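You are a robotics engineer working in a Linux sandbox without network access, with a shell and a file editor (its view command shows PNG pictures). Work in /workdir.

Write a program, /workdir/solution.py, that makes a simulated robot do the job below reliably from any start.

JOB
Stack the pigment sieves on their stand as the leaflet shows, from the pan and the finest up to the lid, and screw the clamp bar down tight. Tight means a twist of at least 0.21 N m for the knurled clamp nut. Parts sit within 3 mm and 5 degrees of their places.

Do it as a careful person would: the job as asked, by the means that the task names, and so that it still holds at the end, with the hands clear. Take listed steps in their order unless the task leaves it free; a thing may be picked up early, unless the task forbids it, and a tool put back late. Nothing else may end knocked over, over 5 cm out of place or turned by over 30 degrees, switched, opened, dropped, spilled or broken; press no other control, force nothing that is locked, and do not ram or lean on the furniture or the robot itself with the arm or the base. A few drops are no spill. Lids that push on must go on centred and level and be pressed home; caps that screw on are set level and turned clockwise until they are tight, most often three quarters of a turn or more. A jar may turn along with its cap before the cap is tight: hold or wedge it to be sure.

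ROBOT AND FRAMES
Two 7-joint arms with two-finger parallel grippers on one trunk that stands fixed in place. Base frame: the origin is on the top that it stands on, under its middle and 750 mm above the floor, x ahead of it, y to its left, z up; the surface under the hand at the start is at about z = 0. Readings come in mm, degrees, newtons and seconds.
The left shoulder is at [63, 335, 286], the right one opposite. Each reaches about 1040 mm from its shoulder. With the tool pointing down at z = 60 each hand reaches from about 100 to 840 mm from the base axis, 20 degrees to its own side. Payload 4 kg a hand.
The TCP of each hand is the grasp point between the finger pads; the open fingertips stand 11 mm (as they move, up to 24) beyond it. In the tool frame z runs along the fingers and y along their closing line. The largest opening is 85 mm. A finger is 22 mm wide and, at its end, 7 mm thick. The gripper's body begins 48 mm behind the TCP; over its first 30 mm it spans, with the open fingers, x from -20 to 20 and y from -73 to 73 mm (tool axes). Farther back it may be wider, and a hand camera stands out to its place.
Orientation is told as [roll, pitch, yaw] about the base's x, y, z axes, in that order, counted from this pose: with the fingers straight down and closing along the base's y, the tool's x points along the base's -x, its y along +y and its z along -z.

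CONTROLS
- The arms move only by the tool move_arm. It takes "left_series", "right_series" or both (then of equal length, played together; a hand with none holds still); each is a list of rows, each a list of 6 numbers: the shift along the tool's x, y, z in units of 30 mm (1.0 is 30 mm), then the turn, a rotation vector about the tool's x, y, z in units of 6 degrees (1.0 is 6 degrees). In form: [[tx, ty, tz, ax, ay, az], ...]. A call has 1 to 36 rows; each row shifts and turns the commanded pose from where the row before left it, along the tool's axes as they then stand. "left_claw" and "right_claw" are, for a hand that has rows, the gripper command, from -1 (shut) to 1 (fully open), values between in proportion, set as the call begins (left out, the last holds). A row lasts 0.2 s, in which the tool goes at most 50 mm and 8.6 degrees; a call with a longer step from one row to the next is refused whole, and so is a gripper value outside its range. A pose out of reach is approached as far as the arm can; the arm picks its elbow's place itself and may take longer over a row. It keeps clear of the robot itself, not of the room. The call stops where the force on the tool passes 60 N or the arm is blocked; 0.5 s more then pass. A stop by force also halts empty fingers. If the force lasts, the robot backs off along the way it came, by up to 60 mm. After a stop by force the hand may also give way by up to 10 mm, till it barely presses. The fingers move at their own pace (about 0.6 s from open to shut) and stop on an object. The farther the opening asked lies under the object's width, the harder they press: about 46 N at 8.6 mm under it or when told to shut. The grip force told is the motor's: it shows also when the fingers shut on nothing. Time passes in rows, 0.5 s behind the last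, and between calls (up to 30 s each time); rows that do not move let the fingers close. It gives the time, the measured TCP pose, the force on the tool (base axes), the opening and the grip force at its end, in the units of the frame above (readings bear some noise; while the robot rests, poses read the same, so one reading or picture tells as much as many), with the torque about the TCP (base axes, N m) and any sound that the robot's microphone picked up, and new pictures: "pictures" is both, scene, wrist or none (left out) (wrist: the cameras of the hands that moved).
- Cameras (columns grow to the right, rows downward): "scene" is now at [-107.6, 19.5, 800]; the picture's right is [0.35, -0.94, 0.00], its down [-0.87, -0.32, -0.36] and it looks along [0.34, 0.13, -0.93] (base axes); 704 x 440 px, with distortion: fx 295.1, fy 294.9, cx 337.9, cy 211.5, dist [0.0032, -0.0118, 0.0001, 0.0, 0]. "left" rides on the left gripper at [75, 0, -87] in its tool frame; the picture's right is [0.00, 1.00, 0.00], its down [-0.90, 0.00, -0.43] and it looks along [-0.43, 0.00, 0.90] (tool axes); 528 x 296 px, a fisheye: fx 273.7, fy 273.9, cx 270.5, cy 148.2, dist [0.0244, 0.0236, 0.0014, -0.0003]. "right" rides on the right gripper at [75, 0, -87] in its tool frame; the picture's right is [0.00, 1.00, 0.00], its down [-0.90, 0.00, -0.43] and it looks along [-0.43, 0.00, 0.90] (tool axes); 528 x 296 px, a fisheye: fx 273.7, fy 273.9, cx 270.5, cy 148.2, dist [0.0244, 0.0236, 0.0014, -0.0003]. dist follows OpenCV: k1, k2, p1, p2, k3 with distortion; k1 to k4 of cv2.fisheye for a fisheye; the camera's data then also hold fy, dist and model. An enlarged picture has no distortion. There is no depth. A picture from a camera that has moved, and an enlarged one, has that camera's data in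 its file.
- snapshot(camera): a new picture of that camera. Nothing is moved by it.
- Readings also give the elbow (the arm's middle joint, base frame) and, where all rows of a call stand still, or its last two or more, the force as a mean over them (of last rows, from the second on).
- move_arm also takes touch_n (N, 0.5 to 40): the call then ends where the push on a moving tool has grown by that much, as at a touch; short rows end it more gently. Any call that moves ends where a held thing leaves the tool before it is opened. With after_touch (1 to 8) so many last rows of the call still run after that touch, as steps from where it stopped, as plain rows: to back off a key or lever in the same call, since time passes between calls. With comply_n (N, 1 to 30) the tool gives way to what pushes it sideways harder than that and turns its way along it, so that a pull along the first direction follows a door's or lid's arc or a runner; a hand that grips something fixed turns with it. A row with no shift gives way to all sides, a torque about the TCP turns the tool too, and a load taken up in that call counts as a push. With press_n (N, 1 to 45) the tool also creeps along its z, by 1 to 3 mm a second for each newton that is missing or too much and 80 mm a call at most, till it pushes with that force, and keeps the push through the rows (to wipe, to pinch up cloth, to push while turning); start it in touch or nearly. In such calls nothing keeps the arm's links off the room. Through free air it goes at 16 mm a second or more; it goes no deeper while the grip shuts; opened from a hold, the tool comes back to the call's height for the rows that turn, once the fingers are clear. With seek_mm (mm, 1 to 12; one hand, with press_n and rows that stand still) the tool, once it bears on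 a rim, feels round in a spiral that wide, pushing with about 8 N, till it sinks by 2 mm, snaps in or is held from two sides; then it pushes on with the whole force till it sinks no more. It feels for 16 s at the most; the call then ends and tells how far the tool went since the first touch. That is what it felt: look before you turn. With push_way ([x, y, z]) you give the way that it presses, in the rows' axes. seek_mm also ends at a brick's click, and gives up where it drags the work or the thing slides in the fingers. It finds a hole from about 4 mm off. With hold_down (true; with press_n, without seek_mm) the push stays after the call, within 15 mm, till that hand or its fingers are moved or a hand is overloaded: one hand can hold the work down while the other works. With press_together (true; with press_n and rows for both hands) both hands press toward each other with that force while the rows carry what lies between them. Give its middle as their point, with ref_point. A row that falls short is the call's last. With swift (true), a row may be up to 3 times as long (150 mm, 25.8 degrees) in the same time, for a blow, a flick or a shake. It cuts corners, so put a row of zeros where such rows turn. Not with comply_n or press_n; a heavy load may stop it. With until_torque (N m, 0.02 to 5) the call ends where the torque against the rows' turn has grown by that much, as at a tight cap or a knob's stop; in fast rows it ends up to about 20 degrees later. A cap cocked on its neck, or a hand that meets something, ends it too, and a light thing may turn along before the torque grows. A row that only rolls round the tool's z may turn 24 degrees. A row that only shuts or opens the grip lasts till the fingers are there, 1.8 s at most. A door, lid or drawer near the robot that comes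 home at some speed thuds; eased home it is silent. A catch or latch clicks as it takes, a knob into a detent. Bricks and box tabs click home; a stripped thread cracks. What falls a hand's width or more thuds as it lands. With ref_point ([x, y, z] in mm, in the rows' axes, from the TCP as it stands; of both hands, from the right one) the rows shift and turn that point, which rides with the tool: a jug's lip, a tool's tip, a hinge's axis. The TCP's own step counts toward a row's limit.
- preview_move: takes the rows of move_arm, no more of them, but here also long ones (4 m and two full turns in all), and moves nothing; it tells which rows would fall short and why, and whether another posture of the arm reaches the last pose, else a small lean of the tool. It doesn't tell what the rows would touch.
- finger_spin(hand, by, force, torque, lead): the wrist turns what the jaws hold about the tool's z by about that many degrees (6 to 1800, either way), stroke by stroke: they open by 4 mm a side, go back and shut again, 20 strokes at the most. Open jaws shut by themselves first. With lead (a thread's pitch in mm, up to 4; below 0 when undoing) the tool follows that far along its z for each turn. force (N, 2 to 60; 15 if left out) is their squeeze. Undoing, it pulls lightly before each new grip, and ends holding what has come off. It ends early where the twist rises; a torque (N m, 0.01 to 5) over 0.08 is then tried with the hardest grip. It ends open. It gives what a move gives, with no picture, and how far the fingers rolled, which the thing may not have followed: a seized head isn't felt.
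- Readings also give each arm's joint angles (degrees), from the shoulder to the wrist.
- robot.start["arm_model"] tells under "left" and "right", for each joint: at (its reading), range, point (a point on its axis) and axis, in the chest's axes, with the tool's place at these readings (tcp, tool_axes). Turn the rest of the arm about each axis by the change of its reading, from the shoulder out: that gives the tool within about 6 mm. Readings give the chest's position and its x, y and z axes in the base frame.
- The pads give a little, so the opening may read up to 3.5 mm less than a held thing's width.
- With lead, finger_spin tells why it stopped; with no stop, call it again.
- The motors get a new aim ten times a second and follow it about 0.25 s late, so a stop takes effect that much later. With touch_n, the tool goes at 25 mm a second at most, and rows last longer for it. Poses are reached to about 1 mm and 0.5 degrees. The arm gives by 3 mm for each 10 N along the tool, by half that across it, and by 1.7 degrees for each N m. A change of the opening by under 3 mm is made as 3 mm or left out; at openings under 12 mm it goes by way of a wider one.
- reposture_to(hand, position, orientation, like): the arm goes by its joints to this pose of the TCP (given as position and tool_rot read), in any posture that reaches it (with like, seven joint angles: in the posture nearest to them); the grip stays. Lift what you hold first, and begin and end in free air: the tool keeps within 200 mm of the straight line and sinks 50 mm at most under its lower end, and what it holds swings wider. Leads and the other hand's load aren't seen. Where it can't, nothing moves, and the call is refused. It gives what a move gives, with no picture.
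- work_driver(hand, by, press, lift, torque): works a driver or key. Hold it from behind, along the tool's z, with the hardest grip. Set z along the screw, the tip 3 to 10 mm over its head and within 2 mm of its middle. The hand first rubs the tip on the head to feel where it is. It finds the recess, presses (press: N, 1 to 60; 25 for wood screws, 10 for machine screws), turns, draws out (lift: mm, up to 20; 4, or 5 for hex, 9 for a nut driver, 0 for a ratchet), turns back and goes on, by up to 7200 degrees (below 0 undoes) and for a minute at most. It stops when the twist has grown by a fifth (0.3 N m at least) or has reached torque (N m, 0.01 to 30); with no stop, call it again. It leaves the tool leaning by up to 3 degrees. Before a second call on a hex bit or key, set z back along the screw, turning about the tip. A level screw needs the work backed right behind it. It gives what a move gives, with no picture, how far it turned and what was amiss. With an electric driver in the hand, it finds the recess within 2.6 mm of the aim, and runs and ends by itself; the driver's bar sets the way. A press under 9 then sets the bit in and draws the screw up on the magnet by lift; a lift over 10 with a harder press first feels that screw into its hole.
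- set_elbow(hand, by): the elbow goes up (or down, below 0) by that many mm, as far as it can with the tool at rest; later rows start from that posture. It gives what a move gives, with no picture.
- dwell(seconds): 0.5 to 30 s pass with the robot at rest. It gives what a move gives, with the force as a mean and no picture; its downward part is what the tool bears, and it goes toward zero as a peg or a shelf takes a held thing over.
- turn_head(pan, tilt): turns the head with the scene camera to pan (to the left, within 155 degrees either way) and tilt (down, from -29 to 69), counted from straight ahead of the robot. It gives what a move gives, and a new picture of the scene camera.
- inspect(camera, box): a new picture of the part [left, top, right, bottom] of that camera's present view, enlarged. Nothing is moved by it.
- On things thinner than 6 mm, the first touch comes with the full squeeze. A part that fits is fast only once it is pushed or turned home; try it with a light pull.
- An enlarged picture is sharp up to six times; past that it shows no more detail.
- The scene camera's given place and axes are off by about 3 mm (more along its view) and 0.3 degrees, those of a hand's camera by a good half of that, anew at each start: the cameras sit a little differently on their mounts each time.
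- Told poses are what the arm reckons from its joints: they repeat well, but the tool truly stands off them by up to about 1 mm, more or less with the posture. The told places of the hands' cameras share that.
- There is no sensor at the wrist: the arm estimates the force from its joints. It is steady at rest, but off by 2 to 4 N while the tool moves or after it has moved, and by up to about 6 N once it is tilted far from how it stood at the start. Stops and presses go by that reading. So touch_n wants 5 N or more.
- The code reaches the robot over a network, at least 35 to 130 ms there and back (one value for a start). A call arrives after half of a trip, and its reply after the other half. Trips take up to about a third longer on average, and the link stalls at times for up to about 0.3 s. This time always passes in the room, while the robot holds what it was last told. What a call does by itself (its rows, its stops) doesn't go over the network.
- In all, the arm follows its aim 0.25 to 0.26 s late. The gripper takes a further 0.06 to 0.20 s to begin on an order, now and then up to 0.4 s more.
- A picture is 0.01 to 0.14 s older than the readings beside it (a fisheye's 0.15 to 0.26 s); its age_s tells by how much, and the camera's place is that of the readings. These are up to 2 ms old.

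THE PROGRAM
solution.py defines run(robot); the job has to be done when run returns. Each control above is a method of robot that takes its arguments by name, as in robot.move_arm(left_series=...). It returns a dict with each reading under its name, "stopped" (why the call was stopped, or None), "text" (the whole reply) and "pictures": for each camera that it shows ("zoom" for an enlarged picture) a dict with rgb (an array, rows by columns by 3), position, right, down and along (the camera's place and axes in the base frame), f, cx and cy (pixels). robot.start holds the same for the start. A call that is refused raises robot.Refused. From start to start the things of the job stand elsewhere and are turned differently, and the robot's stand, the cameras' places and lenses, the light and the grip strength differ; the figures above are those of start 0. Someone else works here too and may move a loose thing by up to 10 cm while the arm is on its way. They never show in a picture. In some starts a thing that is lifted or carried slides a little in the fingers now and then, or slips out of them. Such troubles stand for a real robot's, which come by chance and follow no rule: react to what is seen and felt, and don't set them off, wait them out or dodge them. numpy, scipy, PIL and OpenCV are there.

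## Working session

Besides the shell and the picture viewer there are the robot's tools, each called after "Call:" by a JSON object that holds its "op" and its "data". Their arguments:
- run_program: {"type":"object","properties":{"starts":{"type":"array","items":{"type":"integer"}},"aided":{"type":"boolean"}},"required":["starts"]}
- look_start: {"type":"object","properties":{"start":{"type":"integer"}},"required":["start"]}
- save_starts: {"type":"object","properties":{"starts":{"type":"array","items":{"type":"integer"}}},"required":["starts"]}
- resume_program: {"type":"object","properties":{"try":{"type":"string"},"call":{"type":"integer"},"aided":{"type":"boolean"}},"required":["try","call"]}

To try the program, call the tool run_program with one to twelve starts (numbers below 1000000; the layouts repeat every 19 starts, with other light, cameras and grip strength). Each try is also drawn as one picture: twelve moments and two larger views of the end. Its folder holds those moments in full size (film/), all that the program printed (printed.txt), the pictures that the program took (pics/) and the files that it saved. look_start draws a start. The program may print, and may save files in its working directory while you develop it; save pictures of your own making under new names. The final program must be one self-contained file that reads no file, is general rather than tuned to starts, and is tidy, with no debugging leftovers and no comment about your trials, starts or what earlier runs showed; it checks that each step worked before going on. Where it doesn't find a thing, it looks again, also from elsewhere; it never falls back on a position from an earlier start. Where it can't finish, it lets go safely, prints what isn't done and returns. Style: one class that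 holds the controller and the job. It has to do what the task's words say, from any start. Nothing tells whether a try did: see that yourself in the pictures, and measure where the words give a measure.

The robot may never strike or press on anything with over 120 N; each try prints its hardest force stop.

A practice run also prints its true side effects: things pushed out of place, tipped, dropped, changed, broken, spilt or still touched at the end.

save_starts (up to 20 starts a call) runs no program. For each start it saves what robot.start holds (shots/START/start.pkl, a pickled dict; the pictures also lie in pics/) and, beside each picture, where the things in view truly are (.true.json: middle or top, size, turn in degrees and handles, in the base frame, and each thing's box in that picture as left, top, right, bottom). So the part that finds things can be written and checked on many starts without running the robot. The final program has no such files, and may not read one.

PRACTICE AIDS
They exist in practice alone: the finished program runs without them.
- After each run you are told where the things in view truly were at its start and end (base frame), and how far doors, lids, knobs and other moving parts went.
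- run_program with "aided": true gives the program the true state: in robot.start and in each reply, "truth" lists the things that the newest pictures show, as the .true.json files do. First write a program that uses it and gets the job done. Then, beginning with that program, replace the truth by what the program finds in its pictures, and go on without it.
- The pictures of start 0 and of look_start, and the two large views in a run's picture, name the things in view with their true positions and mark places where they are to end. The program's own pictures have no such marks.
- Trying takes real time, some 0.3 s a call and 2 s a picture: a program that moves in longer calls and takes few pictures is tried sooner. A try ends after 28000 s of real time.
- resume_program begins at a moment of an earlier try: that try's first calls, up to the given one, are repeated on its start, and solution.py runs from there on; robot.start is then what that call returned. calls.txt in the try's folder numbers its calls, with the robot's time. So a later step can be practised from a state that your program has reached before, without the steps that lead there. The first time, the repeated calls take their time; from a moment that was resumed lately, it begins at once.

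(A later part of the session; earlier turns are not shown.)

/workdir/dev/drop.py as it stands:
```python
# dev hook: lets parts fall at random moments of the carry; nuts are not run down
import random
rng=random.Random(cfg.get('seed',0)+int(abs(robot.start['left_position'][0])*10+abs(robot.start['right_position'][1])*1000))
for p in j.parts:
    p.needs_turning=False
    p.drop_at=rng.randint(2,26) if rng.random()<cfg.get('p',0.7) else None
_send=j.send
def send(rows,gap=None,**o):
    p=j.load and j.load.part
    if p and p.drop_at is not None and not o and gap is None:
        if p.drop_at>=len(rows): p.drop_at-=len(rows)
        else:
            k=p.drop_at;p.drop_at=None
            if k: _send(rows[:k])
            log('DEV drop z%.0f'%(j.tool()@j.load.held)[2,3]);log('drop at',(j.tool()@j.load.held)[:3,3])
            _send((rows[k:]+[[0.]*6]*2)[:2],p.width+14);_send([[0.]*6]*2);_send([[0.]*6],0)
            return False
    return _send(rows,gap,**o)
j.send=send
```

```bash
cd /workdir && sed -n 1,430p src/d_robot.py
```

```text
# ------------------------------------------------------------------------- controller and job

SIDES = {"left": 1, "right": -1}
HOVER = 100.0
LIFT = 60.0
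GLIMPSED, SEEN, CLEARLY_SEEN = 0.32, 0.42, 0.52
FLAT_SLACK = (20, 20, 0.5, 0.1, 0.1, 10)
LOOSE_SLACK = (8, 8, 4, 8, 8, 8)
STACK_SLACK = (2, 2, 1, 0.15, 0.15, 0.3)
STUD_SLACK = (2, 2, 0.2, 0.05, 0.05, 0.1)
NEAR, FAR = (520, 300), (760, 460)
PITCHES = (0, *(sign * size for size in (12, 20, 28, 36, 45, 50, 55, 70, 90, 110) for sign in (-1, 1)))
ELBOW_UP = [-10, 20, 0, 70, 0, 90, 10]
NUDGES = [(0, 0), *(turn(z=angle)[:2, 0] * 1.4 for angle in (0, 180, 120, 300, 240, 60))]
PROVEN_TWIST = 0.42


class SieveStacker:
    """Finds the parts, stacks them on the stand one by one and screws the nuts down."""

    def __init__(self, robot):
        self.robot = robot
        self.state = robot.start
        self.parts = make_parts()
        self.stand = self.board = self.leaflet = None
        self.hand = None
        self.load = None
        self.parked = set()
        self.refused = []
        chest = np.array(robot.start["chest position"])
        self.shoulders = {hand: chest + (61, 335 * side, 0) for hand, side in SIDES.items()}
        self.cameras = {name: SimpleNamespace(lens=picture, correction=np.eye(4), grey=None)
                        for name, picture in robot.start["pictures"].items()}
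        self.mounts = {hand: inverse(self.tool(hand)) @ camera_pose(self.cameras[hand].lens)
                       for hand in SIDES}

    # ---- readings and plain moves

    def tool(self, hand=None):
        hand = hand or self.hand
        pose = shift(*self.state[f"{hand}_position"])
        angles = self.state[f"{hand}_tool_rot"]
        pose[:3, :3] = Rotation.from_euler("xyz", angles, degrees=True).as_matrix()
        return pose @ DOWN

    def gap(self):
        return self.state[f"{self.hand}_finger_gap"]

    def joints(self):
        return self.state[f"{self.hand}_joint angles"]

    def wound_up(self, most):
        """Whether the working arm's elbow has swung farther than this, or its wrist has flipped."""
        return abs(self.joints()[2]) > most or abs(self.joints()[4]) > 100

    def send(self, rows, gap=None, **options):
        """Plays rows on the working hand and tells whether they ran to their end."""
        if gap is not None:
            options[f"{self.hand}_claw"] = float(gap / 42.5 - 1)
        for first in range(0, len(rows), 36):
            options[f"{self.hand}_series"] = rows[first:first + 36]
            self.state = self.robot.move_arm(**options)
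            if self.state["stopped"]:
                return False
        return True

    def grip(self, gap):
        self.send([[0.0] * 6], gap)

    def move(self, goal, stride=40.0, gap=None):
        """Goes straight to the goal, comes to rest and tells whether it arrived."""
        rows = rows_through(way(self.shoulders[self.hand], self.tool(), goal, stride))
        ran = self.send(rows + [[0.0] * 6], gap)
        return ran and np.linalg.norm((self.tool() - goal)[:3, 3]) < 6

    def feel(self, goal, force=8.0):
        """Creeps toward the goal till it touches something."""
        self.send(rows_through(way(self.shoulders[self.hand], self.tool(), goal, 2.0)), touch_n=force)

    def look(self, camera, points):
        """An enlarged view that takes in these points as far as the camera sees them."""
        data = self.cameras[camera]
        lens = data.lens
        pose = self.tool(camera) @ self.mounts[camera] if camera in SIDES else camera_pose(lens)
        local = apply(inverse(pose), points)
        aside = np.linalg.norm(local[:, :2], axis=1, keepdims=True) + 1e-9
        angle = np.minimum(np.arctan2(aside, local[:, 2:]), 1.4)
        radius = angle if lens.get("model") == "fisheye" else np.tan(angle)
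        pixels = (lens["cx"], lens["cy"]) + lens["f"] * radius * local[:, :2] / aside
        size = np.array(np.shape(lens["rgb"])[1::-1])
        low = np.clip(pixels.min(0), 0, size - 40)
        high = np.clip(pixels.max(0), low + 40, size)
        reply = self.robot.inspect(camera=camera, box=[int(edge) for edge in (*low, *high)])
        return make_view(reply["pictures"]["zoom"], data.correction, data.grey)

    def look_at(self, part, poses, margin):
        """The working hand's view of a part in these poses, with a margin round it."""
        corners = np.vstack([apply(pose, creases(part.shape, 6.0)[:, :3]) for pose in poses])
        spread = margin * np.vstack([np.eye(3), -np.eye(3)])
        return self.look(self.hand, (corners[:, None] + spread).reshape(-1, 3))

    # ---- the scene as it is known

    def column(self):
        return STAND + stacked(self.parts), self.stand

    def fixtures(self):
        return [self.column(), (PLATE, self.stand), (LEAFLET, self.leaflet)]

    def loose_bodies(self, but=None):
        return [(part.shape, part.pose) for part in self.parts
                if part.pose is not None and not part.seated and part is not but]

    def obstacles(self, but=None):
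        return self.fixtures() + [(BOARD, self.board), (TABLE, np.eye(4))] + self.loose_bodies(but)

    def fingers(self):
        return finger_shape(self.gap()), self.tool()

    def hand_bodies(self):
        return [self.fingers()] + ([(self.load.part.shape, self.tool() @ self.load.held)] if self.load else [])

    def rested(self, part, pose, view):
        """A fitted pose, moved along the line of sight till it can rest on the board or table."""
        corners = apply(pose, creases(part.shape, 6.0)[:, :3])
        outside = (np.abs(apply(inverse(self.board), corners)[:, :2]) - (360, 150)).max(1)
        ground = BOARD[0].high * (outside < -5)
        rise = ground.max() + part.height / 2 - pose[2, 3]
        if tilt_of(pose) < 12 and abs(rise) < 7 and (outside.max() < -5 or outside.min() > 5):
            pose = shift(z=pose[2, 3]) @ levelled(pose)
        else:
            rise = max(0.0, (ground - corners[:, 2]).max())
        ray = view.eye - pose[:3, 3]
        return shift(*(ray * rise / ray[2])) @ pose

    # ---- planning and travel

    def ranked(self, options, gap, retreats, obstacles, room=14.0, allowed=lambda pose: True):
        """The best of these (cost, hand, tool pose) that are in reach and free along the retreats."""
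        points = skin(finger_shape(gap) + WRIST_SHAPE)
        rated = []
        for cost, hand, pose in sorted(options, key=lambda option: option[0]):
            if len(rated) >= 4 and cost > sorted(entry[0] for entry in rated)[3]:
                break
            poses = retreats(pose)
            if (not all(self.feasible(hand, retreat) for retreat in poses)
                    or self.was_refused(hand, pose) or not allowed(pose)):
                continue
            free = clearances(points, poses, obstacles)
            if free.min() > 1.0:
                rated.append((cost + 0.3 * np.square(np.maximum(room - free, 0)).sum(), hand, pose))
        return [(hand, pose) for _, hand, pose in sorted(rated, key=lambda entry: entry[0])]

    def feasible(self, hand, pose):
        """Whether an arm reaches this pose without swinging out beyond the bench, toward the walls."""
        shoulder = self.shoulders[hand]
        aside = (apply(pose, WRIST) - self.stand[:3, 3]) @ self.board[:3, 0]
        return (in_reach(shoulder, pose) and abs(aside) < 690
                and abs(twist_of(shoulder, pose)) < min(140, 150 - tilt_of(pose @ DOWN)))

    def was_refused(self, hand, pose):
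        """Whether this hand has already failed at much the same pose."""
        return any(hand == by and np.linalg.norm(apply(pose, WRIST) - apply(other, WRIST)) < 35
                   and pose[:3, 0] @ other[:3, 0] > 0.9 for by, other in self.refused)

    def strain(self, hand, pose):
        """What speaks against a tool pose for this arm."""
        shoulder = self.shoulders[hand]
        ahead, aside, _ = apply(pose, WRIST)
        across = max(0.0, -SIDES[hand] * aside)
        return (12 * (twist_of(shoulder, pose) / 90) ** 2 + 6 * (tilt_of(pose @ DOWN) / 30) ** 2
                + 0.15 * across + max(0.0, across + 80 - ahead) + 10 * (not in_reach(shoulder, pose, 25)))

    def route(self, goal, gap):
        """Waypoints to the goal on the lowest way that keeps the hand and its load clear."""
        start, shoulder = self.tool(), self.shoulders[self.hand]
        points = skin(finger_shape(max(gap, self.gap())) + WRIST_SHAPE)
        if self.load:
            points = np.vstack([points, apply(self.load.held, skin(self.load.part.shape))])
        obstacles = [(STAND, self.stand), (LEAFLET, self.leaflet), (CLUTTER, np.eye(4)), self.column(),
                     *(body for body in self.loose_bodies() if body[1][2, 3] > CLUTTER[0].high)]

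        def free(here, there):
            poses = way(shoulder, here, there, 20.0, 10.0)
            if not all(in_reach(shoulder, pose, -3) for pose in poses[1:]):
                return False
            if np.allclose(here[:2], there[:2], atol=1e-6):
                return there[2, 3] > here[2, 3] or clearances(points, poses, obstacles[:2]).min() > 1
            return clearances(points, poses, obstacles).min() > 16

        for height in (0, 130, 170, 210, 250, 280, 310, 350, 400):
            for shares in ((0, 1), (0.35, 1), (0, 0.65), (0.35, 0.65)):
                over = [shift(z=max(0, height - pose[2, 3])) @ pose
                        for pose in between(shoulder, start, goal, shares)]
                legs = [(here, there) for here, there in zip([start] + over, over + [goal])
                        if not np.allclose(here, there, atol=1e-3)]
                if all(free(*leg) for leg in legs):
                    return [there for _, there in legs]
        return None

    def travel(self, goal, gap=None, onward=()):
        """Takes the working hand to the goal, provided that it can go on from there as given."""
        stops = self.route(goal, gap or 0)
        if stops is None:
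            return False
        poses = [self.tool()]
        for stop in (*stops, *onward):
            poses += way(self.shoulders[self.hand], poses[-1], stop, 90.0, 25.0)[1:]
        preview = self.robot.preview_move(**{f"{self.hand}_series": rows_through(poses)[:36]})
        if "fall short" in preview["text"]:
            return False
        self.parked.discard(self.hand)
        return all(self.move(stop, 28.0 if stop is goal else 42.0, gap) for stop in stops)

    def park(self, hand):
        """Takes a hand up and aside, out of the other's way and the head's view, with its elbow up."""
        self.hand = hand
        if hand in self.parked:
            return
        goal = shift(510, 430 * SIDES[hand], 390) @ turn(z=180) @ DOWN
        if self.stand is None or not self.travel(goal):
            self.move(shift(z=max(0, 340 - self.tool()[2, 3])) @ self.tool())
            self.send([[0, 0, 0, 0, 0, -SIDES[hand] * self.joints()[6] / 144]] * 18)
            self.move(goal)
        self.parked.add(hand)
        if self.wound_up(40):
            with suppress(self.robot.Refused):
                self.state = self.robot.reposture_to(hand=hand, position=self.state[f"{hand}_position"],
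                                                     orientation=self.state[f"{hand}_tool_rot"], like=ELBOW_UP)

    def use(self, hand):
        """Makes a hand the working one, with the other out of its way and its own arm not wound up."""
        self.park("left" if hand == "right" else "right")
        self.hand = hand
        if self.wound_up(85):
            self.park(hand)

    def go_to_best(self, choices, approach, gap=None):
        """Travels to the approach pose of the first choice that works, and gives that choice."""
        for hand, pose in choices[:12]:
            if self.was_refused(hand, pose):
                continue
            self.use(hand)
            if self.travel(approach(pose), gap, [pose]):
                return pose
            if self.load and not self.gripping(self.load.part):
                return None
            self.refused.append((hand, pose))
            if self.state["stopped"]:
                return None
        return None

    # ---- finding things

    def head_view(self, pan=0, tilt=60):
        self.park("right")
        self.park("left")
        self.state = self.robot.turn_head(pan=pan, tilt=tilt)
        self.cameras["scene"].lens = self.state["pictures"]["scene"]

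    def find_fixtures(self):
        """Finds the stand, the board under it and the leaflet in the head's view."""
        spots = [shift(x, y) for x in range(240, 730, 120) for y in range(-360, 361, 120)]
        for pan, tilt in ((0, 60), (25, 55), (-25, 55)):
            self.head_view(pan, tilt)
            view = self.look("scene", [(x, y, z) for x in (60, 800) for y in (-600, 600) for z in (0, 280)])
            stand = search(view, STAND + PLATE, [spot @ turn(z=angle) for spot in spots
                                                 for angle in range(0, 180, 6)], 62, FLAT_SLACK, pace=3.5)
            board = search(view, BOARD, [stand.pose], 45, FLAT_SLACK, pace=3.5)
            leaflet = search(view, LEAFLET, [stand.pose @ turn(z=side) @ shift(y=320) @ turn(z=angle)
                                             @ LEAFLET_LEAN for side in range(0, 360, 15)
                                             for angle in range(-30, 31, 2)], 66, FLAT_SLACK, pace=5, tries=8)
            if min(stand.score, board.score, leaflet.score) > 0.4:
                self.stand, self.board, self.leaflet = levelled(stand.pose), levelled(board.pose), leaflet.pose
                self.cameras["scene"].grey = board_grey(view, self.board)
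                return
        raise RuntimeError("the stand, its board and the leaflet were not found")

    def gauge_stand(self, hand):
        """Looks at the stand with a hand turned three ways, to learn its place and how the camera sits."""
        self.use(hand)
        shoulder, camera = self.shoulders[hand], self.cameras[hand]
        toward = (shoulder - self.stand[:3, 3]) * (1, 1, 0)
        spot = (self.stand[:3, 3] + (0, 0, 295 if self.load else 270)
                + toward * max(0.0, 1 - 620 / np.linalg.norm(toward)))
        sightings = []
        for twist in (-80, 80, 0):
            if not self.travel(shift(*spot) @ turn(z=heading(toward) + twist) @ DOWN, None if self.load else 85):
                continue
            view = self.look(hand, apply(self.stand, creases(STAND + PLATE, 6.0)[:, :3] * (1.3, 1.3, 1.05)))
            rough = search(view, self.column()[0] + PLATE, [self.stand], 20, (8, 8, 5, 0.3, 0.3, 2),
                           self.hand_bodies(), 3.0)
            fit = refine(view, (STAND, rough.pose), (3, 3, 3, 0.3, 0.3, 0.5),
                         [*self.hand_bodies(), (stacked(self.parts), rough.pose)])
            if fit.score > SEEN:
                sightings.append((view.pose, fit.pose))
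                camera.grey = board_grey(view, self.board) if camera.grey is None else camera.grey
        if len(sightings) >= 2:
            correction, self.stand = calibrate(sightings)
            camera.correction = camera.correction @ correction
        return len(sightings) >= 2

    def take_bearings(self):
        """Finds the fixtures and the parts with the head, and sets their places right with the hands."""
        self.find_fixtures()
        self.survey()
        rough = self.stand
        for hand in SIDES:
            if not self.gauge_stand(hand):
                raise RuntimeError(f"the {hand} hand's camera did not find the stand")
        mend = self.stand @ inverse(rough)
        self.board, self.leaflet = mend @ self.board, mend @ self.leaflet
        for part in self.parts:
            part.pose = None if part.pose is None else mend @ part.pose

    def find_stand_again(self, part):
        """Finds the stand afresh, since it may have moved while this part was on its way."""
        hand, part.stand_checked, self.refused = self.hand, True, []
        self.head_view()
        view = self.look("scene", level_patch(self.stand[:3, 3] + (0, 0, 130), 240))
        fit = search(view, self.column()[0] + PLATE, [self.stand @ turn(z=angle) for angle in range(-60, 61, 5)],
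                     125, FLAT_SLACK, [(LEAFLET, self.leaflet)], 3.5)
        if fit.score > SEEN and np.abs(levelled(fit.pose) @ shift(POST_X) - self.stand @ shift(POST_X)).max() > 8:
            self.stand = levelled(fit.pose)
        self.gauge_stand(hand)

    def likely_spots(self, view, area):
        """Where a view may show a part within this area of the board, each with the height under it."""
        middle = lift(view, np.array([view.rgb.shape[1::-1]]) / 2, 20.0)[0]
        spots = busy_spots(view, middle)
        near = np.all(np.abs(apply(inverse(self.board), spots)[:, :2]) < area, axis=1)
        spots = spots[near & ~hidden(spots, view.eye, (LEAFLET, self.leaflet), 8.0)
                      & (np.hypot(*(spots - self.stand[:3, 3])[:, :2].T) > 40)]
        return [np.array([*spot[:2], 25 if distance_to((PLATE, self.stand), spot) < 0 else 7])
                for spot in spots]

    def perches(self, part):
        """The places on the stand where a dropped part may have come to rest."""
        top = max(solid.high for solid in self.column()[0] if solid.x == 0)
        spots = [(0, 0, top - 5), (-POST_X, 0, 200), (POST_X, 0, 200)]
        return list(apply(self.stand, spots)) * part.may_be_toppled

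    def identify(self, views, parts, screens=(), area=NEAR):
        """Gives each of these parts the pose at which it fits best, if it is in one of the views."""
        screens = [*self.fixtures(), *screens]
        found = []
        for view in views:
            spots, fits = self.likely_spots(view, area), {}
            for part in parts:
                for spot in spots + self.perches(part):
                    if (tint_share(view, level_patch(spot + (0, 0, 13), 30), part.tint) < 0.05
                            or any(np.linalg.norm(spot[:2] - wrong) < 25 for wrong in part.wrong_spots)):
                        continue
                    key = part.shape, part.tint, part.may_be_toppled, tuple(spot)
                    if key not in fits:
                        poses = resting_poses(part.shape, spot, part.may_be_toppled)
                        fits[key] = fit_part(view, part, poses, 24, LOOSE_SLACK, screens, 3)
                    score, pose = fits[key]
                    on_stand = np.hypot(*(pose - self.stand)[:2, 3]) < 40
                    if score > SEEN and part.may_be_toppled >= on_stand and not self.sunk_in_fixture(pose):
                        doubt = 0.15 * (part.shape is NUT) + 0.12 * (tilt_of(pose) > 60) + 0.2 * on_stand
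                        found.append((score - doubt, part, self.rested(part, pose, view)))
        for part in parts:
            part.pose = None
        for _, part, pose in sorted(found, key=lambda entry: -entry[0]):
            if part.pose is None and not any(overlap((part.shape, pose), body)
                                             for body in self.loose_bodies()):
                part.pose = pose

    def sunk_in_fixture(self, pose):
        """Whether a part's middle would lie in a fixture, other than round one of the studs."""
        return any(distance_to((tuple(solid for solid in shape if solid not in STUDS), place), pose[:3, 3]) < 2
                   for shape, place in self.fixtures())

    def survey(self, area=NEAR):
        """Looks with the head's camera for the parts whose places are not known."""
        self.head_view()
        middles = [(x, y) for x in ((-210, 210) if area is NEAR else (-480, 0, 480))
                   for y in ((0,) if area is NEAR else (-220, 220))]
        views = [self.look("scene", apply(self.board, [(x + dx, y + dy, z) for dx in (-260, 260)
                                                       for dy, z in ((-230, 20), (230, 20), (0, 230))]))
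                 for x, y in middles]
        self.identify(views, [part for part in self.parts if part.pose is None], area=area)

    def look_around(self, part, place):
        """Looks for a part all round a place, with the working hand's camera."""
        view = self.look(self.hand, level_patch(place, 150))
        self.identify([view], [part], [self.fingers()], FAR)
        return part.pose is not None

    def look_down(self, part, place):
        """Takes a hand over a place and looks for a part there."""
        options = [(hand, shift(*place) @ turn(z=yaw) @ turn(y=lean) @ DOWN @ shift(z=-230))
                   for yaw in range(0, 360, 30) for lean in (-25, 0, 25) for hand in SIDES]
        choices = self.ranked([(self.strain(*option), *option) for option in options], 85,
                              lambda pose: [pose], self.obstacles(), 30)
        return self.go_to_best(choices, lambda pose: pose, 85) is not None and self.look_around(part, place)

    def hunt(self, part):
        """Looks for a lost part: with the head, then with the hands from above, place by place."""
        places = apply(self.board, [(x, y, 20) for x in (-380, -130, 130, 380) for y in (-120, 120)])
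        places = sorted(places, key=lambda place: min(np.linalg.norm(place - shoulder)
                                                      for shoulder in self.shoulders.values()))
        for area in (NEAR, FAR):
            self.survey(area)
            if part.pose is not None or any(self.look_down(part, place) for place in places):
                return
            part.may_be_toppled, part.wrong_spots = True, []
            for other in self.parts:
                other.pose = other.pose if other.seated else None
        raise RuntimeError(f"the {part.name} was not found")

    def sight(self, part, reach):
        """Takes a close look at a loose part near where it is thought to be."""
        view = self.look_at(part, [part.pose], reach + 6)
        poses = [part.pose]
        if part.shape is BAR:
            poses += [part.pose @ turn(y=pitch, z=yaw) for pitch in (-8, 0, 8) for yaw in (-5, 0, 5)]
        else:
            poses += [part.pose @ pose for pose in leanings(10)]
            if reach > 10:
                lowest = apply(part.pose, creases(part.shape, 6.0)[:, :3])[:, 2].min()
                poses += resting_poses(part.shape, (*part.pose[:2, 3], lowest), part.may_be_toppled)
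        fit = fit_part(view, part, poses, reach, LOOSE_SLACK, [*self.fixtures(), self.fingers()], 6)
        if fit.score > CLEARLY_SEEN:
            part.pose = self.rested(part, fit.pose, view)
        return fit.score > CLEARLY_SEEN
```

```bash
cd /workdir && sed -n 431,900p src/d_robot.py
```

```text
    # ---- picking up and setting down

    def grasp_options(self, part, hands):
        """The conceivable grasps of a part with their costs; those along its axis are the cheapest."""
        overturned, tool = tilt_of(part.pose) > 125, self.tool()
        end = part.pose @ DOWN if overturned else part.pose
        if part.shape is BAR:
            ends = [(45 * (aside != 0) + 0.2 * abs(aside), end @ turn(z=yaw) @ shift(x=aside))
                    for yaw in (0, 180) for aside in (0, -25, 25, -45, 45, -62, 62)]
        else:
            present = heading((inverse(end) @ tool)[:, 1]) - 90
            yaws = [present, *(heading(end[2, :2]) + np.arange(0, 360, 15))]
            ends = [(0, end @ turn(z=yaw)) for yaw in yaws]
        for pitch in PITCHES:
            if overturned and part.shape is not BAR:
                awkward = 3 * abs(abs(pitch) - 55)
            else:
                awkward = 40 * (pitch != 0) + 0.6 * abs(pitch)
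            for cost, end in ends:
                pose = grasp_pose(part, end, pitch)
                if tilt_of(pose @ DOWN) < 57 and (abs(pitch) <= 55 or tilt_of(end) > 55):
                    staying = 15 * part.misses * in_line(tool, pose)
                    for hand in hands:
                        yield (cost + awkward + self.strain(hand, pose) + 30 * abs(pose[2, 1])
                               - staying * (hand == self.hand), hand, pose)

    def grasps(self, part, hands):
        """The ways to grip a part, the best first; where room is short, a narrow or shallow grip."""
        def retreats(pose):
            return [pose @ shift(z=-back) for back in (0, 25, 60, HOVER)] + [shift(z=LIFT) @ pose]

        part.width, depth = part.grips[int(tilt_of(part.pose) > 125)]
        for spare, part.depth in ((16, depth), (8, depth), (7, 0.6 * depth)):
            part.opening = part.width + spare
            choices = self.ranked(self.grasp_options(part, hands), part.opening, retreats, self.obstacles())
            if choices:
                break
        return choices

    def gripping(self, part):
        return part.width - 5 < self.gap() < part.width + 3

    def pick(self, part):
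        """One go at picking a part up. It leaves the part in hand, or else better known, or lost."""
        expected = part.pose[:3, 3]
        choices = self.grasps(part, SIDES)
        part.misses += 1
        if not choices or part.misses > 8:
            self.refused = []
            if part.misses > 8 or not self.look_down(part, expected):
                part.pose, part.misses = None, 0
                part.wrong_spots.append(expected[:2])
            return
        if self.go_to_best(choices, lambda pose: pose @ shift(z=-HOVER), part.opening) is None:
            return
        if not self.sight(part, 22):
            self.grip(85)
            part.wrong_spots.append(expected[:2])
            self.look_around(part, expected)
            return
        part.seated = sits_on(part, part.pose, self.stand @ part.seat)
        for back in (part.depth + 20, 0):
            choices = self.grasps(part, [self.hand])
            if part.seated or not choices:
                return
            grasp = choices[0][1]
            if not in_line(self.tool(), grasp):
                return
            if back and not (self.move(grasp @ shift(z=-back), 28.0, part.opening) and self.sight(part, 6)):
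                return
        self.move(grasp @ shift(z=-part.depth - 10), 20.0, part.opening)
        self.feel(grasp, 7.0)
        if (inverse(self.tool()) @ grasp)[2, 3] < 4:
            self.grip(0)
        if not self.gripping(part):
            self.refused.append((self.hand, grasp))
            self.grip(part.opening)
            self.move(grasp @ shift(z=-HOVER))
            return
        self.load = SimpleNamespace(part=part, held=inverse(self.tool()) @ part.pose, trusted=False)
        part.pose, part.wrong_spots, part.misses, self.refused = None, [], 0, []
        self.move(shift(z=LIFT) @ self.tool(), 20.0)
        self.check_hold()

    def check_hold(self, view=None):
        """Measures how the part lies in the fingers now, and tells whether it is still there."""
        part, held, tool = self.load.part, self.load.held, self.tool()
        if not self.gripping(part):
            self.load, part.may_be_toppled = None, True
            self.grip(part.width + 16)
            return False
        view = view or self.look_at(part, [tool @ held], 14)
        pivot = shift(z=tip_of(part.width) - part.depth / 2)
        centred = shift(held[0, 3], 0, held[2, 3]) @ turn(y=pitch_in(held)) @ DOWN
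        for swings, slides, reach in (((0, -6, 6), (0,), 5), (range(-60, 61, 8), (0, 5), 14)):
            poses = [tool @ pivot @ shift(z=slid) @ turn(y=swing) @ inverse(pivot) @ centred
                     for swing in swings for slid in slides]
            fit = fit_part(view, part, poses, reach, (6, 2, 4, 0.7, 8, 0.7), [self.fingers()], 3)
            if fit.score > CLEARLY_SEEN:
                break
        self.load.trusted = fit.score > GLIMPSED
        if self.load.trusted:
            self.load.held = inverse(tool) @ fit.pose
        return True

    def held_square(self):
        """Whether the part lies straight and deep enough in the fingers to be put in its place."""
        part, held = self.load.part, self.load.held
        if part.shape is BAR and abs(pitch_in(held)) > 90:
            held = self.load.held = held @ DOWN
        depth = tip_of(part.width) - apply(held, (0, 0, part.height / 2))[2]
        return (self.load.trusted and abs(pitch_in(held)) < 7 and 4 < depth < part.depth + 4
                and abs(held[0, 3]) < (20 if part.shape is BAR else 8))

    def lowest_point(self, tool):
        """How low the held part reaches in this tool pose, or the fingers with a little to spare."""
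        part = self.load.part
        return min(apply(tool @ self.load.held, skin(part.shape))[:, 2].min(),
                   apply(tool, skin(finger_shape(part.width)))[:, 2].min() - 2)

    def resting_places(self):
        """Tool poses that set the held part on free spots of the board, as upright as can be."""
        part, held = self.load.part, self.load.held
        pitch = pitch_in(held)
        points = skin(part.shape)
        others = self.fixtures() + self.loose_bodies()
        spots = apply(self.board, [(x, y, 11) for x in range(-300, 301, 40) for y in range(-100, 101, 40)])
        spots = [(0.02 * max(0.0, 90 - min(distance_to(body, spot + (0, 0, 20)) for body in others)) ** 2, spot)
                 for spot in spots if in_reach(self.shoulders[self.hand], shift(*spot) @ shift(z=60) @ DOWN, 45)]
        options = []
        for lean in {float(np.clip(pitch, -most, most)) for most in (40, 50, 60)}:
            upset = abs(pitch - lean) * (2.0 if part.shape is LID else 0.7) + 30 * (abs(pitch - lean) > 52)
            for yaw in range(0, 360, 20):
                turned = turn(z=yaw) @ DOWN @ turn(y=-lean)
                rest = turned @ held
                lowest = self.lowest_point(turned)
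                for crowding, spot in spots:
                    pose = shift(*(spot - (*rest[:2, 3], lowest))) @ turned
                    options.append((upset + crowding + self.strain(self.hand, pose)
                                    + 0.04 * np.linalg.norm((pose - self.tool())[:2, 3]), self.hand, pose))

        def fits(pose):
            on_board = np.abs(apply(inverse(self.board) @ pose @ held, points)[:, :2]) < (345, 135)
            return on_board.all() and clearances(points, [pose @ held], others).min() > 12

        return self.ranked(options, part.width + 12, lambda pose: [pose, shift(z=LIFT) @ pose, pose @ shift(z=-70)],
                           self.obstacles(), 8.0, fits)

    def set_down(self):
        """Sets the held part down on the board, to take it up afresh."""
        part, choices = self.load.part, self.resting_places()
        if not choices:
            raise RuntimeError(f"there is no room to set the {part.name} down")
        pose = self.go_to_best(choices, lambda pose: shift(z=LIFT) @ pose)
        if not self.check_hold() or pose is None:
            return
        drop = self.lowest_point(self.tool()) - 11
        self.move(shift(z=10 - drop) @ self.tool(), 20.0)
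        self.feel(shift(z=-16) @ self.tool(), 6.0)
        rest = self.tool() @ self.load.held
        self.release(part.width + 16, 70)
        upright = aligned(part, rest, moved_to(levelled(rest), (*rest[:2, 3], 11 + part.height / 2)))
        part.pose = rest if tilt_of(rest) > 55 and part.shape is not LID else upright
        part.may_be_toppled |= bool(tilt_of(rest) > 20)

    def release(self, opening, back):
        self.grip(opening)
        self.load = None
        self.move(self.tool() @ shift(z=-back), 20.0)

    # ---- putting parts in their places

    def measure_seat(self, part, view, screens):
        """A part's place as this view shows the stack or the posts, or None if they are not there."""
        seat = self.stand @ part.seat
        if part.shape is NUT:
            trust = 0.5
            fit = refine(view, (STAND + PLATE, self.stand), STUD_SLACK,
                         [*screens, (stacked(self.parts), self.stand)])
        else:
            trust = 1.0
            fit = refine(view, self.column(), STACK_SLACK, screens)
        offset = (fit.pose @ part.seat - seat)[:2, 3]
        if fit.score > 0.3 and np.hypot(*offset) < 3.5:
            return shift(*(trust * offset)) @ seat
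        return seat if part.stand_checked else None

    def insert(self, part):
        """One go at putting the held part in its place; after each miss it is lifted and nudged."""
        seat = self.stand @ part.seat
        yaws = (0, 180) if part.shape is BAR else np.arange(0, 360, 4)
        poses = [seat @ turn(z=yaw) @ inverse(self.load.held) for yaw in yaws]
        choices = self.ranked([(self.strain(self.hand, pose), self.hand, pose) for pose in poses],
                              part.width + 10, lambda pose: [shift(z=z) @ pose for z in (0, 20, 40, 60)],
                              self.obstacles())
        above = shift(z=part.entry + 14)
        if self.go_to_best(choices, lambda pose: above @ pose) is None:
            bumped = self.state["stopped"]
            if self.check_hold():
                self.load.trusted = bool(choices)
            if bumped and not part.stand_checked and self.load:
                self.find_stand_again(part)
            return
        for nudge in NUDGES:
            view = self.look_at(part, [self.tool() @ self.load.held, self.stand @ part.seat], 30)
            if not self.check_hold(view) or not self.held_square():
                return
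            seat = self.measure_seat(part, view, self.hand_bodies())
            if seat is None:
                self.find_stand_again(part)
                return
            goal = shift(*nudge) @ aligned(part, self.tool() @ self.load.held, seat) @ inverse(self.load.held)
            if self.lower_onto(part, goal):
                self.release(part.width + 10, part.depth + 22)
                self.check_seat(part)
                return
            self.move(above @ goal, 10.0)
        self.find_stand_again(part)
        self.load.trusted = False
        below = [other for other in self.parts if other.seated]
        if below and below[-1].shape is not NUT:
            below[-1].seated = False

    def lower_onto(self, part, goal):
        """Lowers the held part till it bears, and tells whether that was at the goal's height."""
        for _ in range(3):
            self.move(shift(z=part.entry + 3) @ goal, 10.0)
            if not self.gripping(part):
                return False
            if np.linalg.norm((self.tool() - goal)[:2, 3]) < 0.35:
                break
        self.feel(shift(z=-8) @ goal, 12.0)
        return self.gripping(part) and -4.5 < (self.tool() - goal)[2, 3] < 2.5

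    def check_seat(self, part):
        """Looks whether a part that was let go on the stand sits in its place."""
        seat = self.stand @ part.seat
        view = self.look_at(part, [seat], 30)
        poses = [shift(z=z) @ seat @ lean for z in (0, 5) for lean in leanings(*[8] * (part.shape is not BAR))]
        fit = fit_part(view, part, poses, 5, (3, 3, 3, 5, 5, 2), [self.fingers(), self.column()], 5)
        seen = self.measure_seat(part, view, [self.fingers(), (part.shape, fit.pose)])
        if fit.score < GLIMPSED:
            part.may_be_toppled = True
            return
        part.pose = fit.pose
        part.seated = sits_on(part, fit.pose, seat if seen is None else seen)

    def holds_twist(self, nut):
        """Twists the nut between the open fingers three times, and tells whether it stood firm each time."""
        self.grip(0)
        for _ in range(3):
            self.send([[0, 0, 0, 0, 0, 1 / 6]] * 16, until_torque=PROVEN_TWIST)
            if not self.gripping(nut) or "torque" not in (self.state["stopped"] or ""):
                return False
        return True

    def screw_down(self, nut):
        """One go at running a nut down its stud, and at tightening it once it is down."""
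        stud = self.stand @ shift(nut.seat[0, 3], 0, 203)
        strayed = np.hypot(*(nut.pose - stud)[:2, 3]) > 2
        home = moved_to(stud, (*nut.pose[:2, 3], stud[2, 3])) if strayed else stud
        height = np.clip((nut.pose - home)[2, 3], 0, 8)
        opening = nut.width + 10
        grasp = grasp_pose(nut, shift(*home[:3, 3]) @ shift(z=height) @ turn(z=lean_and_yaw(self.tool())[1]), 0)
        self.move(shift(z=nut.depth + 6) @ grasp, 20.0, opening)
        self.move(grasp, 10.0)
        self.state = self.robot.finger_spin(hand=self.hand, by=1080, force=20, torque=0.3, lead=1.25)
        tight = bool(self.state["stopped"]) and self.holds_twist(nut)
        self.grip(opening)
        self.move(shift(z=nut.depth + 22) @ self.tool(), 20.0)
        view = self.look_at(nut, [home], 30)
        fit = fit_part(view, nut, [shift(z=z) @ home for z in (0, 3, 6)], 3, (2, 2, 3, 1, 1, 1), [self.fingers()])
        if fit.score < GLIMPSED:
            nut.pose, nut.seated, nut.may_be_toppled = None, False, True
            return
        nut.pose = fit.pose
        if tight and (fit.pose - home)[2, 3] < 2.0:
            nut.seat, nut.needs_turning = inverse(self.stand) @ stud, False

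    # ---- the job

    def undone(self):
        return [part for part in self.parts if not part.seated or part.needs_turning]

    def step(self, part):
        """Does whatever comes next for this part."""
        if self.load and self.load.part is part and self.held_square():
            self.insert(part)
        elif self.load:
            self.set_down()
        elif part.seated:
            self.screw_down(part)
        elif part.pose is None:
            self.hunt(part)
        else:
            self.pick(part)

    def work(self):
        self.take_bearings()
        while self.undone():
            part = self.undone()[0]
            part.steps += 1
            if part.steps > 45:
                raise RuntimeError(f"the {part.name} would not go into its place")
            self.step(part)

    def let_go(self):
        """Sets down whatever is still held, on a free spot or else right where the hand is."""
        for _ in range(3):
            if self.load and self.resting_places():
                self.set_down()
        if self.load:
            self.feel(moved_to(self.tool(), (*self.tool()[:2, 3], 20)), 6.0)
            self.release(self.load.part.width + 16, 70)

    def withdraw(self):
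        for hand in sorted(SIDES, key=lambda hand: hand != self.hand):
            self.park(hand)

    def run(self):
        for stage in (self.work, self.let_go, self.withdraw):
            try:
                stage()
            except Exception as trouble:
                print(f"Stopped: {trouble}.")
        left = ", ".join(part.name for part in self.undone())
        print(f"Not done: {left}." if left else "The sieves are stacked and both clamp nuts are tight.")


def run(robot):
    SieveStacker(robot).run()
```

```bash
cd /workdir && ls runs | tr '\n' ' ' | cut -c1-3000; echo; cat dev/mk.sh; cat dev/build.py; cat dev/brief.py; ls dev; cat dev/wrong.py
```

```text
002_start1 003_start1 004_start1 005_start1 006_start12 007_start12 008_start12 009_start12 010_start19 010_start20 010_start21 010_start22 010_start23 010_start24 010_start25 010_start26 010_start27 010_start28 011_start19 013_start31 014_start31 015_start31 015_start38 016_start39 016_start40 016_start41 016_start42 016_start43 016_start44 016_start45 016_start46 016_start47 017_start44 018_start40 018_start43 018_start47 018_start48 018_start49 018_start51 018_start52 018_start53 018_start54 018_start55 018_start56 019_start40 019_start47 019_start55 019_start56 020_start19 020_start40 020_start47 020_start56 021_start20 021_start23 021_start26 022_start120 022_start122 022_start127 022_start132 022_start135 022_start136 022_start19 022_start47 022_start55 023_start55 024_start127 024_start137 024_start138 024_start144 024_start145 024_start55 

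#!/bin/sh
cd /workdir && python3 dev/build.py && cp dev/core.py solution.py && cat >> solution.py <<'X'
import sys;sys.path.insert(0,'/workdir/dev')
import importlib.util as _u;_s=_u.spec_from_file_location('devtrace','/workdir/dev/trace.py');_m=_u.module_from_spec(_s);_s.loader.exec_module(_m)
run=_m.install(globals())
X
import glob
def text(): return ''.join(open(f).read() for f in sorted(glob.glob('/workdir/src/*.py')))
if __name__=='__main__':
    open('/workdir/dev/core.py','w').write(text())
"""short digest of traced runs"""
import sys,re,os
for d in sys.argv[1:]:
    L=open(d+'/trace.txt').read().split('\n');out=[];cur=None
    for l in L:
        s=l[7:].strip()
        if s.startswith('> place'): out.append('| '+s[8:].replace('clamp ','').split()[0]+':')
        elif s.startswith('> pick'): out.append('p')
        elif s.startswith('> insert'): out.append('I')
        elif s.startswith('> hunt'): out.append('HUNT')
        elif s.startswith('> find_stand_again'): out.append('STAND')
        elif s.startswith('> set_down'): out.append('DOWN')
        elif 'DROPPED' in s: out.append('DROP@%s'%l[:6].strip())
        elif s.startswith('feel'): out.append('f%.0f'%float(re.findall(r'-?[\d.]+',s)[2]))
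        elif 'FAILED' in s: out.append('noway')
        elif s.startswith('move short'): out.append('short')
        elif s.startswith('send stopped') and 'as was asked' not in s: out.append('t' if 'torque grew' in s else '' if 'left the tool' in s else 'STOP(%s)'%s[44:90])
        elif s.startswith('check_seat') and 'True' not in s: out.append('UNSEATED')
        elif s.startswith('finger_spin'): out.append('s'+re.search(r'rolled: (-?\d+)',s).group(1)+('T' if 'torque asked' in s else '' if 'None' in s else '?'))
        elif s.startswith('twist'): out.append('t'+s.split()[1])
        elif s.startswith('DEV'): out.append(s)
        elif s.startswith('real'): out.append('|| '+l[:6].strip()+' '+s)
        elif 'Traceback' in s: out.append('CRASH')
        elif re.search(r'sound|thud|click|crack',s): out.append('SND')
    print(os.path.basename(d),' '.join(out),'|',open(d+'/printed.txt').read().strip()[-150:].replace('\n',' '))
__pycache__
brief.py
build.py
cfg.json
collect.py
core.py
dims.py
drop.py
ed.py
ev.py
ev2.py
ev3.py
fk.py
flip.py
mk.sh
nospin.py
replay.py
sheet.py
side.py
trace.py
vis.py
wrong.py
xlib.py
# dev hook: puts the believed stand off by a few mm now and then (as if it had moved); nuts are not run down
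import random
rng=random.Random(int(abs(robot.start['left_position'][0])*10+abs(robot.start['right_position'][1])*1000))
exec(open('/workdir/dev/drop.py').read())
_ins=j.insert;marks={j.parts[k].name for k in cfg.get('marks',[])}
def ins(part):
    if part.name in marks:
        marks.discard(part.name);a=rng.uniform(0,360);r=rng.choice([5,9]) if part.shape[0].a>20 and part.shape is not BAR else rng.choice([3,6,15])
        j.stand=shift(*(turn(z=a)[:2,0]*r))@j.stand@turn(z=rng.uniform(-3,3));log('DEV off%d'%r)
    _ins(part)
j.insert=ins
```

```bash
cd /workdir && for d in runs/01[5-9]* runs/02[0-3]*; do if [ -f $d/trace.txt ]; then echo "$d $(grep -c 'lower_onto' $d/trace.txt) $(grep 'lower_onto' $d/trace.txt | grep -i 'false' | cut -c1-100 | tr '\n' ';' | cut -c1-300)"; fi; done
```

```text
runs/015_start31 0 
runs/015_start38 0 
runs/016_start39 0 
runs/016_start40 0 
runs/016_start41 0 
runs/016_start42 0 
runs/016_start43 0 
runs/016_start44 0 
runs/016_start45 0 
runs/016_start46 0 
runs/016_start47 0 
runs/018_start40 0 
runs/018_start43 0 
runs/018_start47 0 
runs/018_start48 0 
runs/018_start49 0 
runs/018_start51 0 
runs/018_start52 0 
runs/018_start53 0 
runs/018_start54 0 
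runs/018_start55 0 
runs/018_start56 0 
runs/019_start40 0 
runs/019_start47 0 
runs/019_start55 0 
runs/019_start56 0 
runs/020_start19 0 
runs/020_start40 0 
runs/020_start47 0 
runs/020_start56 0 
runs/021_start20 0 
runs/021_start23 0 
runs/021_start26 0 
runs/022_start120 0 
runs/022_start122 0 
runs/022_start127 0 
runs/022_start132 0 
runs/022_start135 0 
runs/022_start136 0 
runs/022_start19 0 
runs/022_start47 0 
runs/022_start55 0 
```

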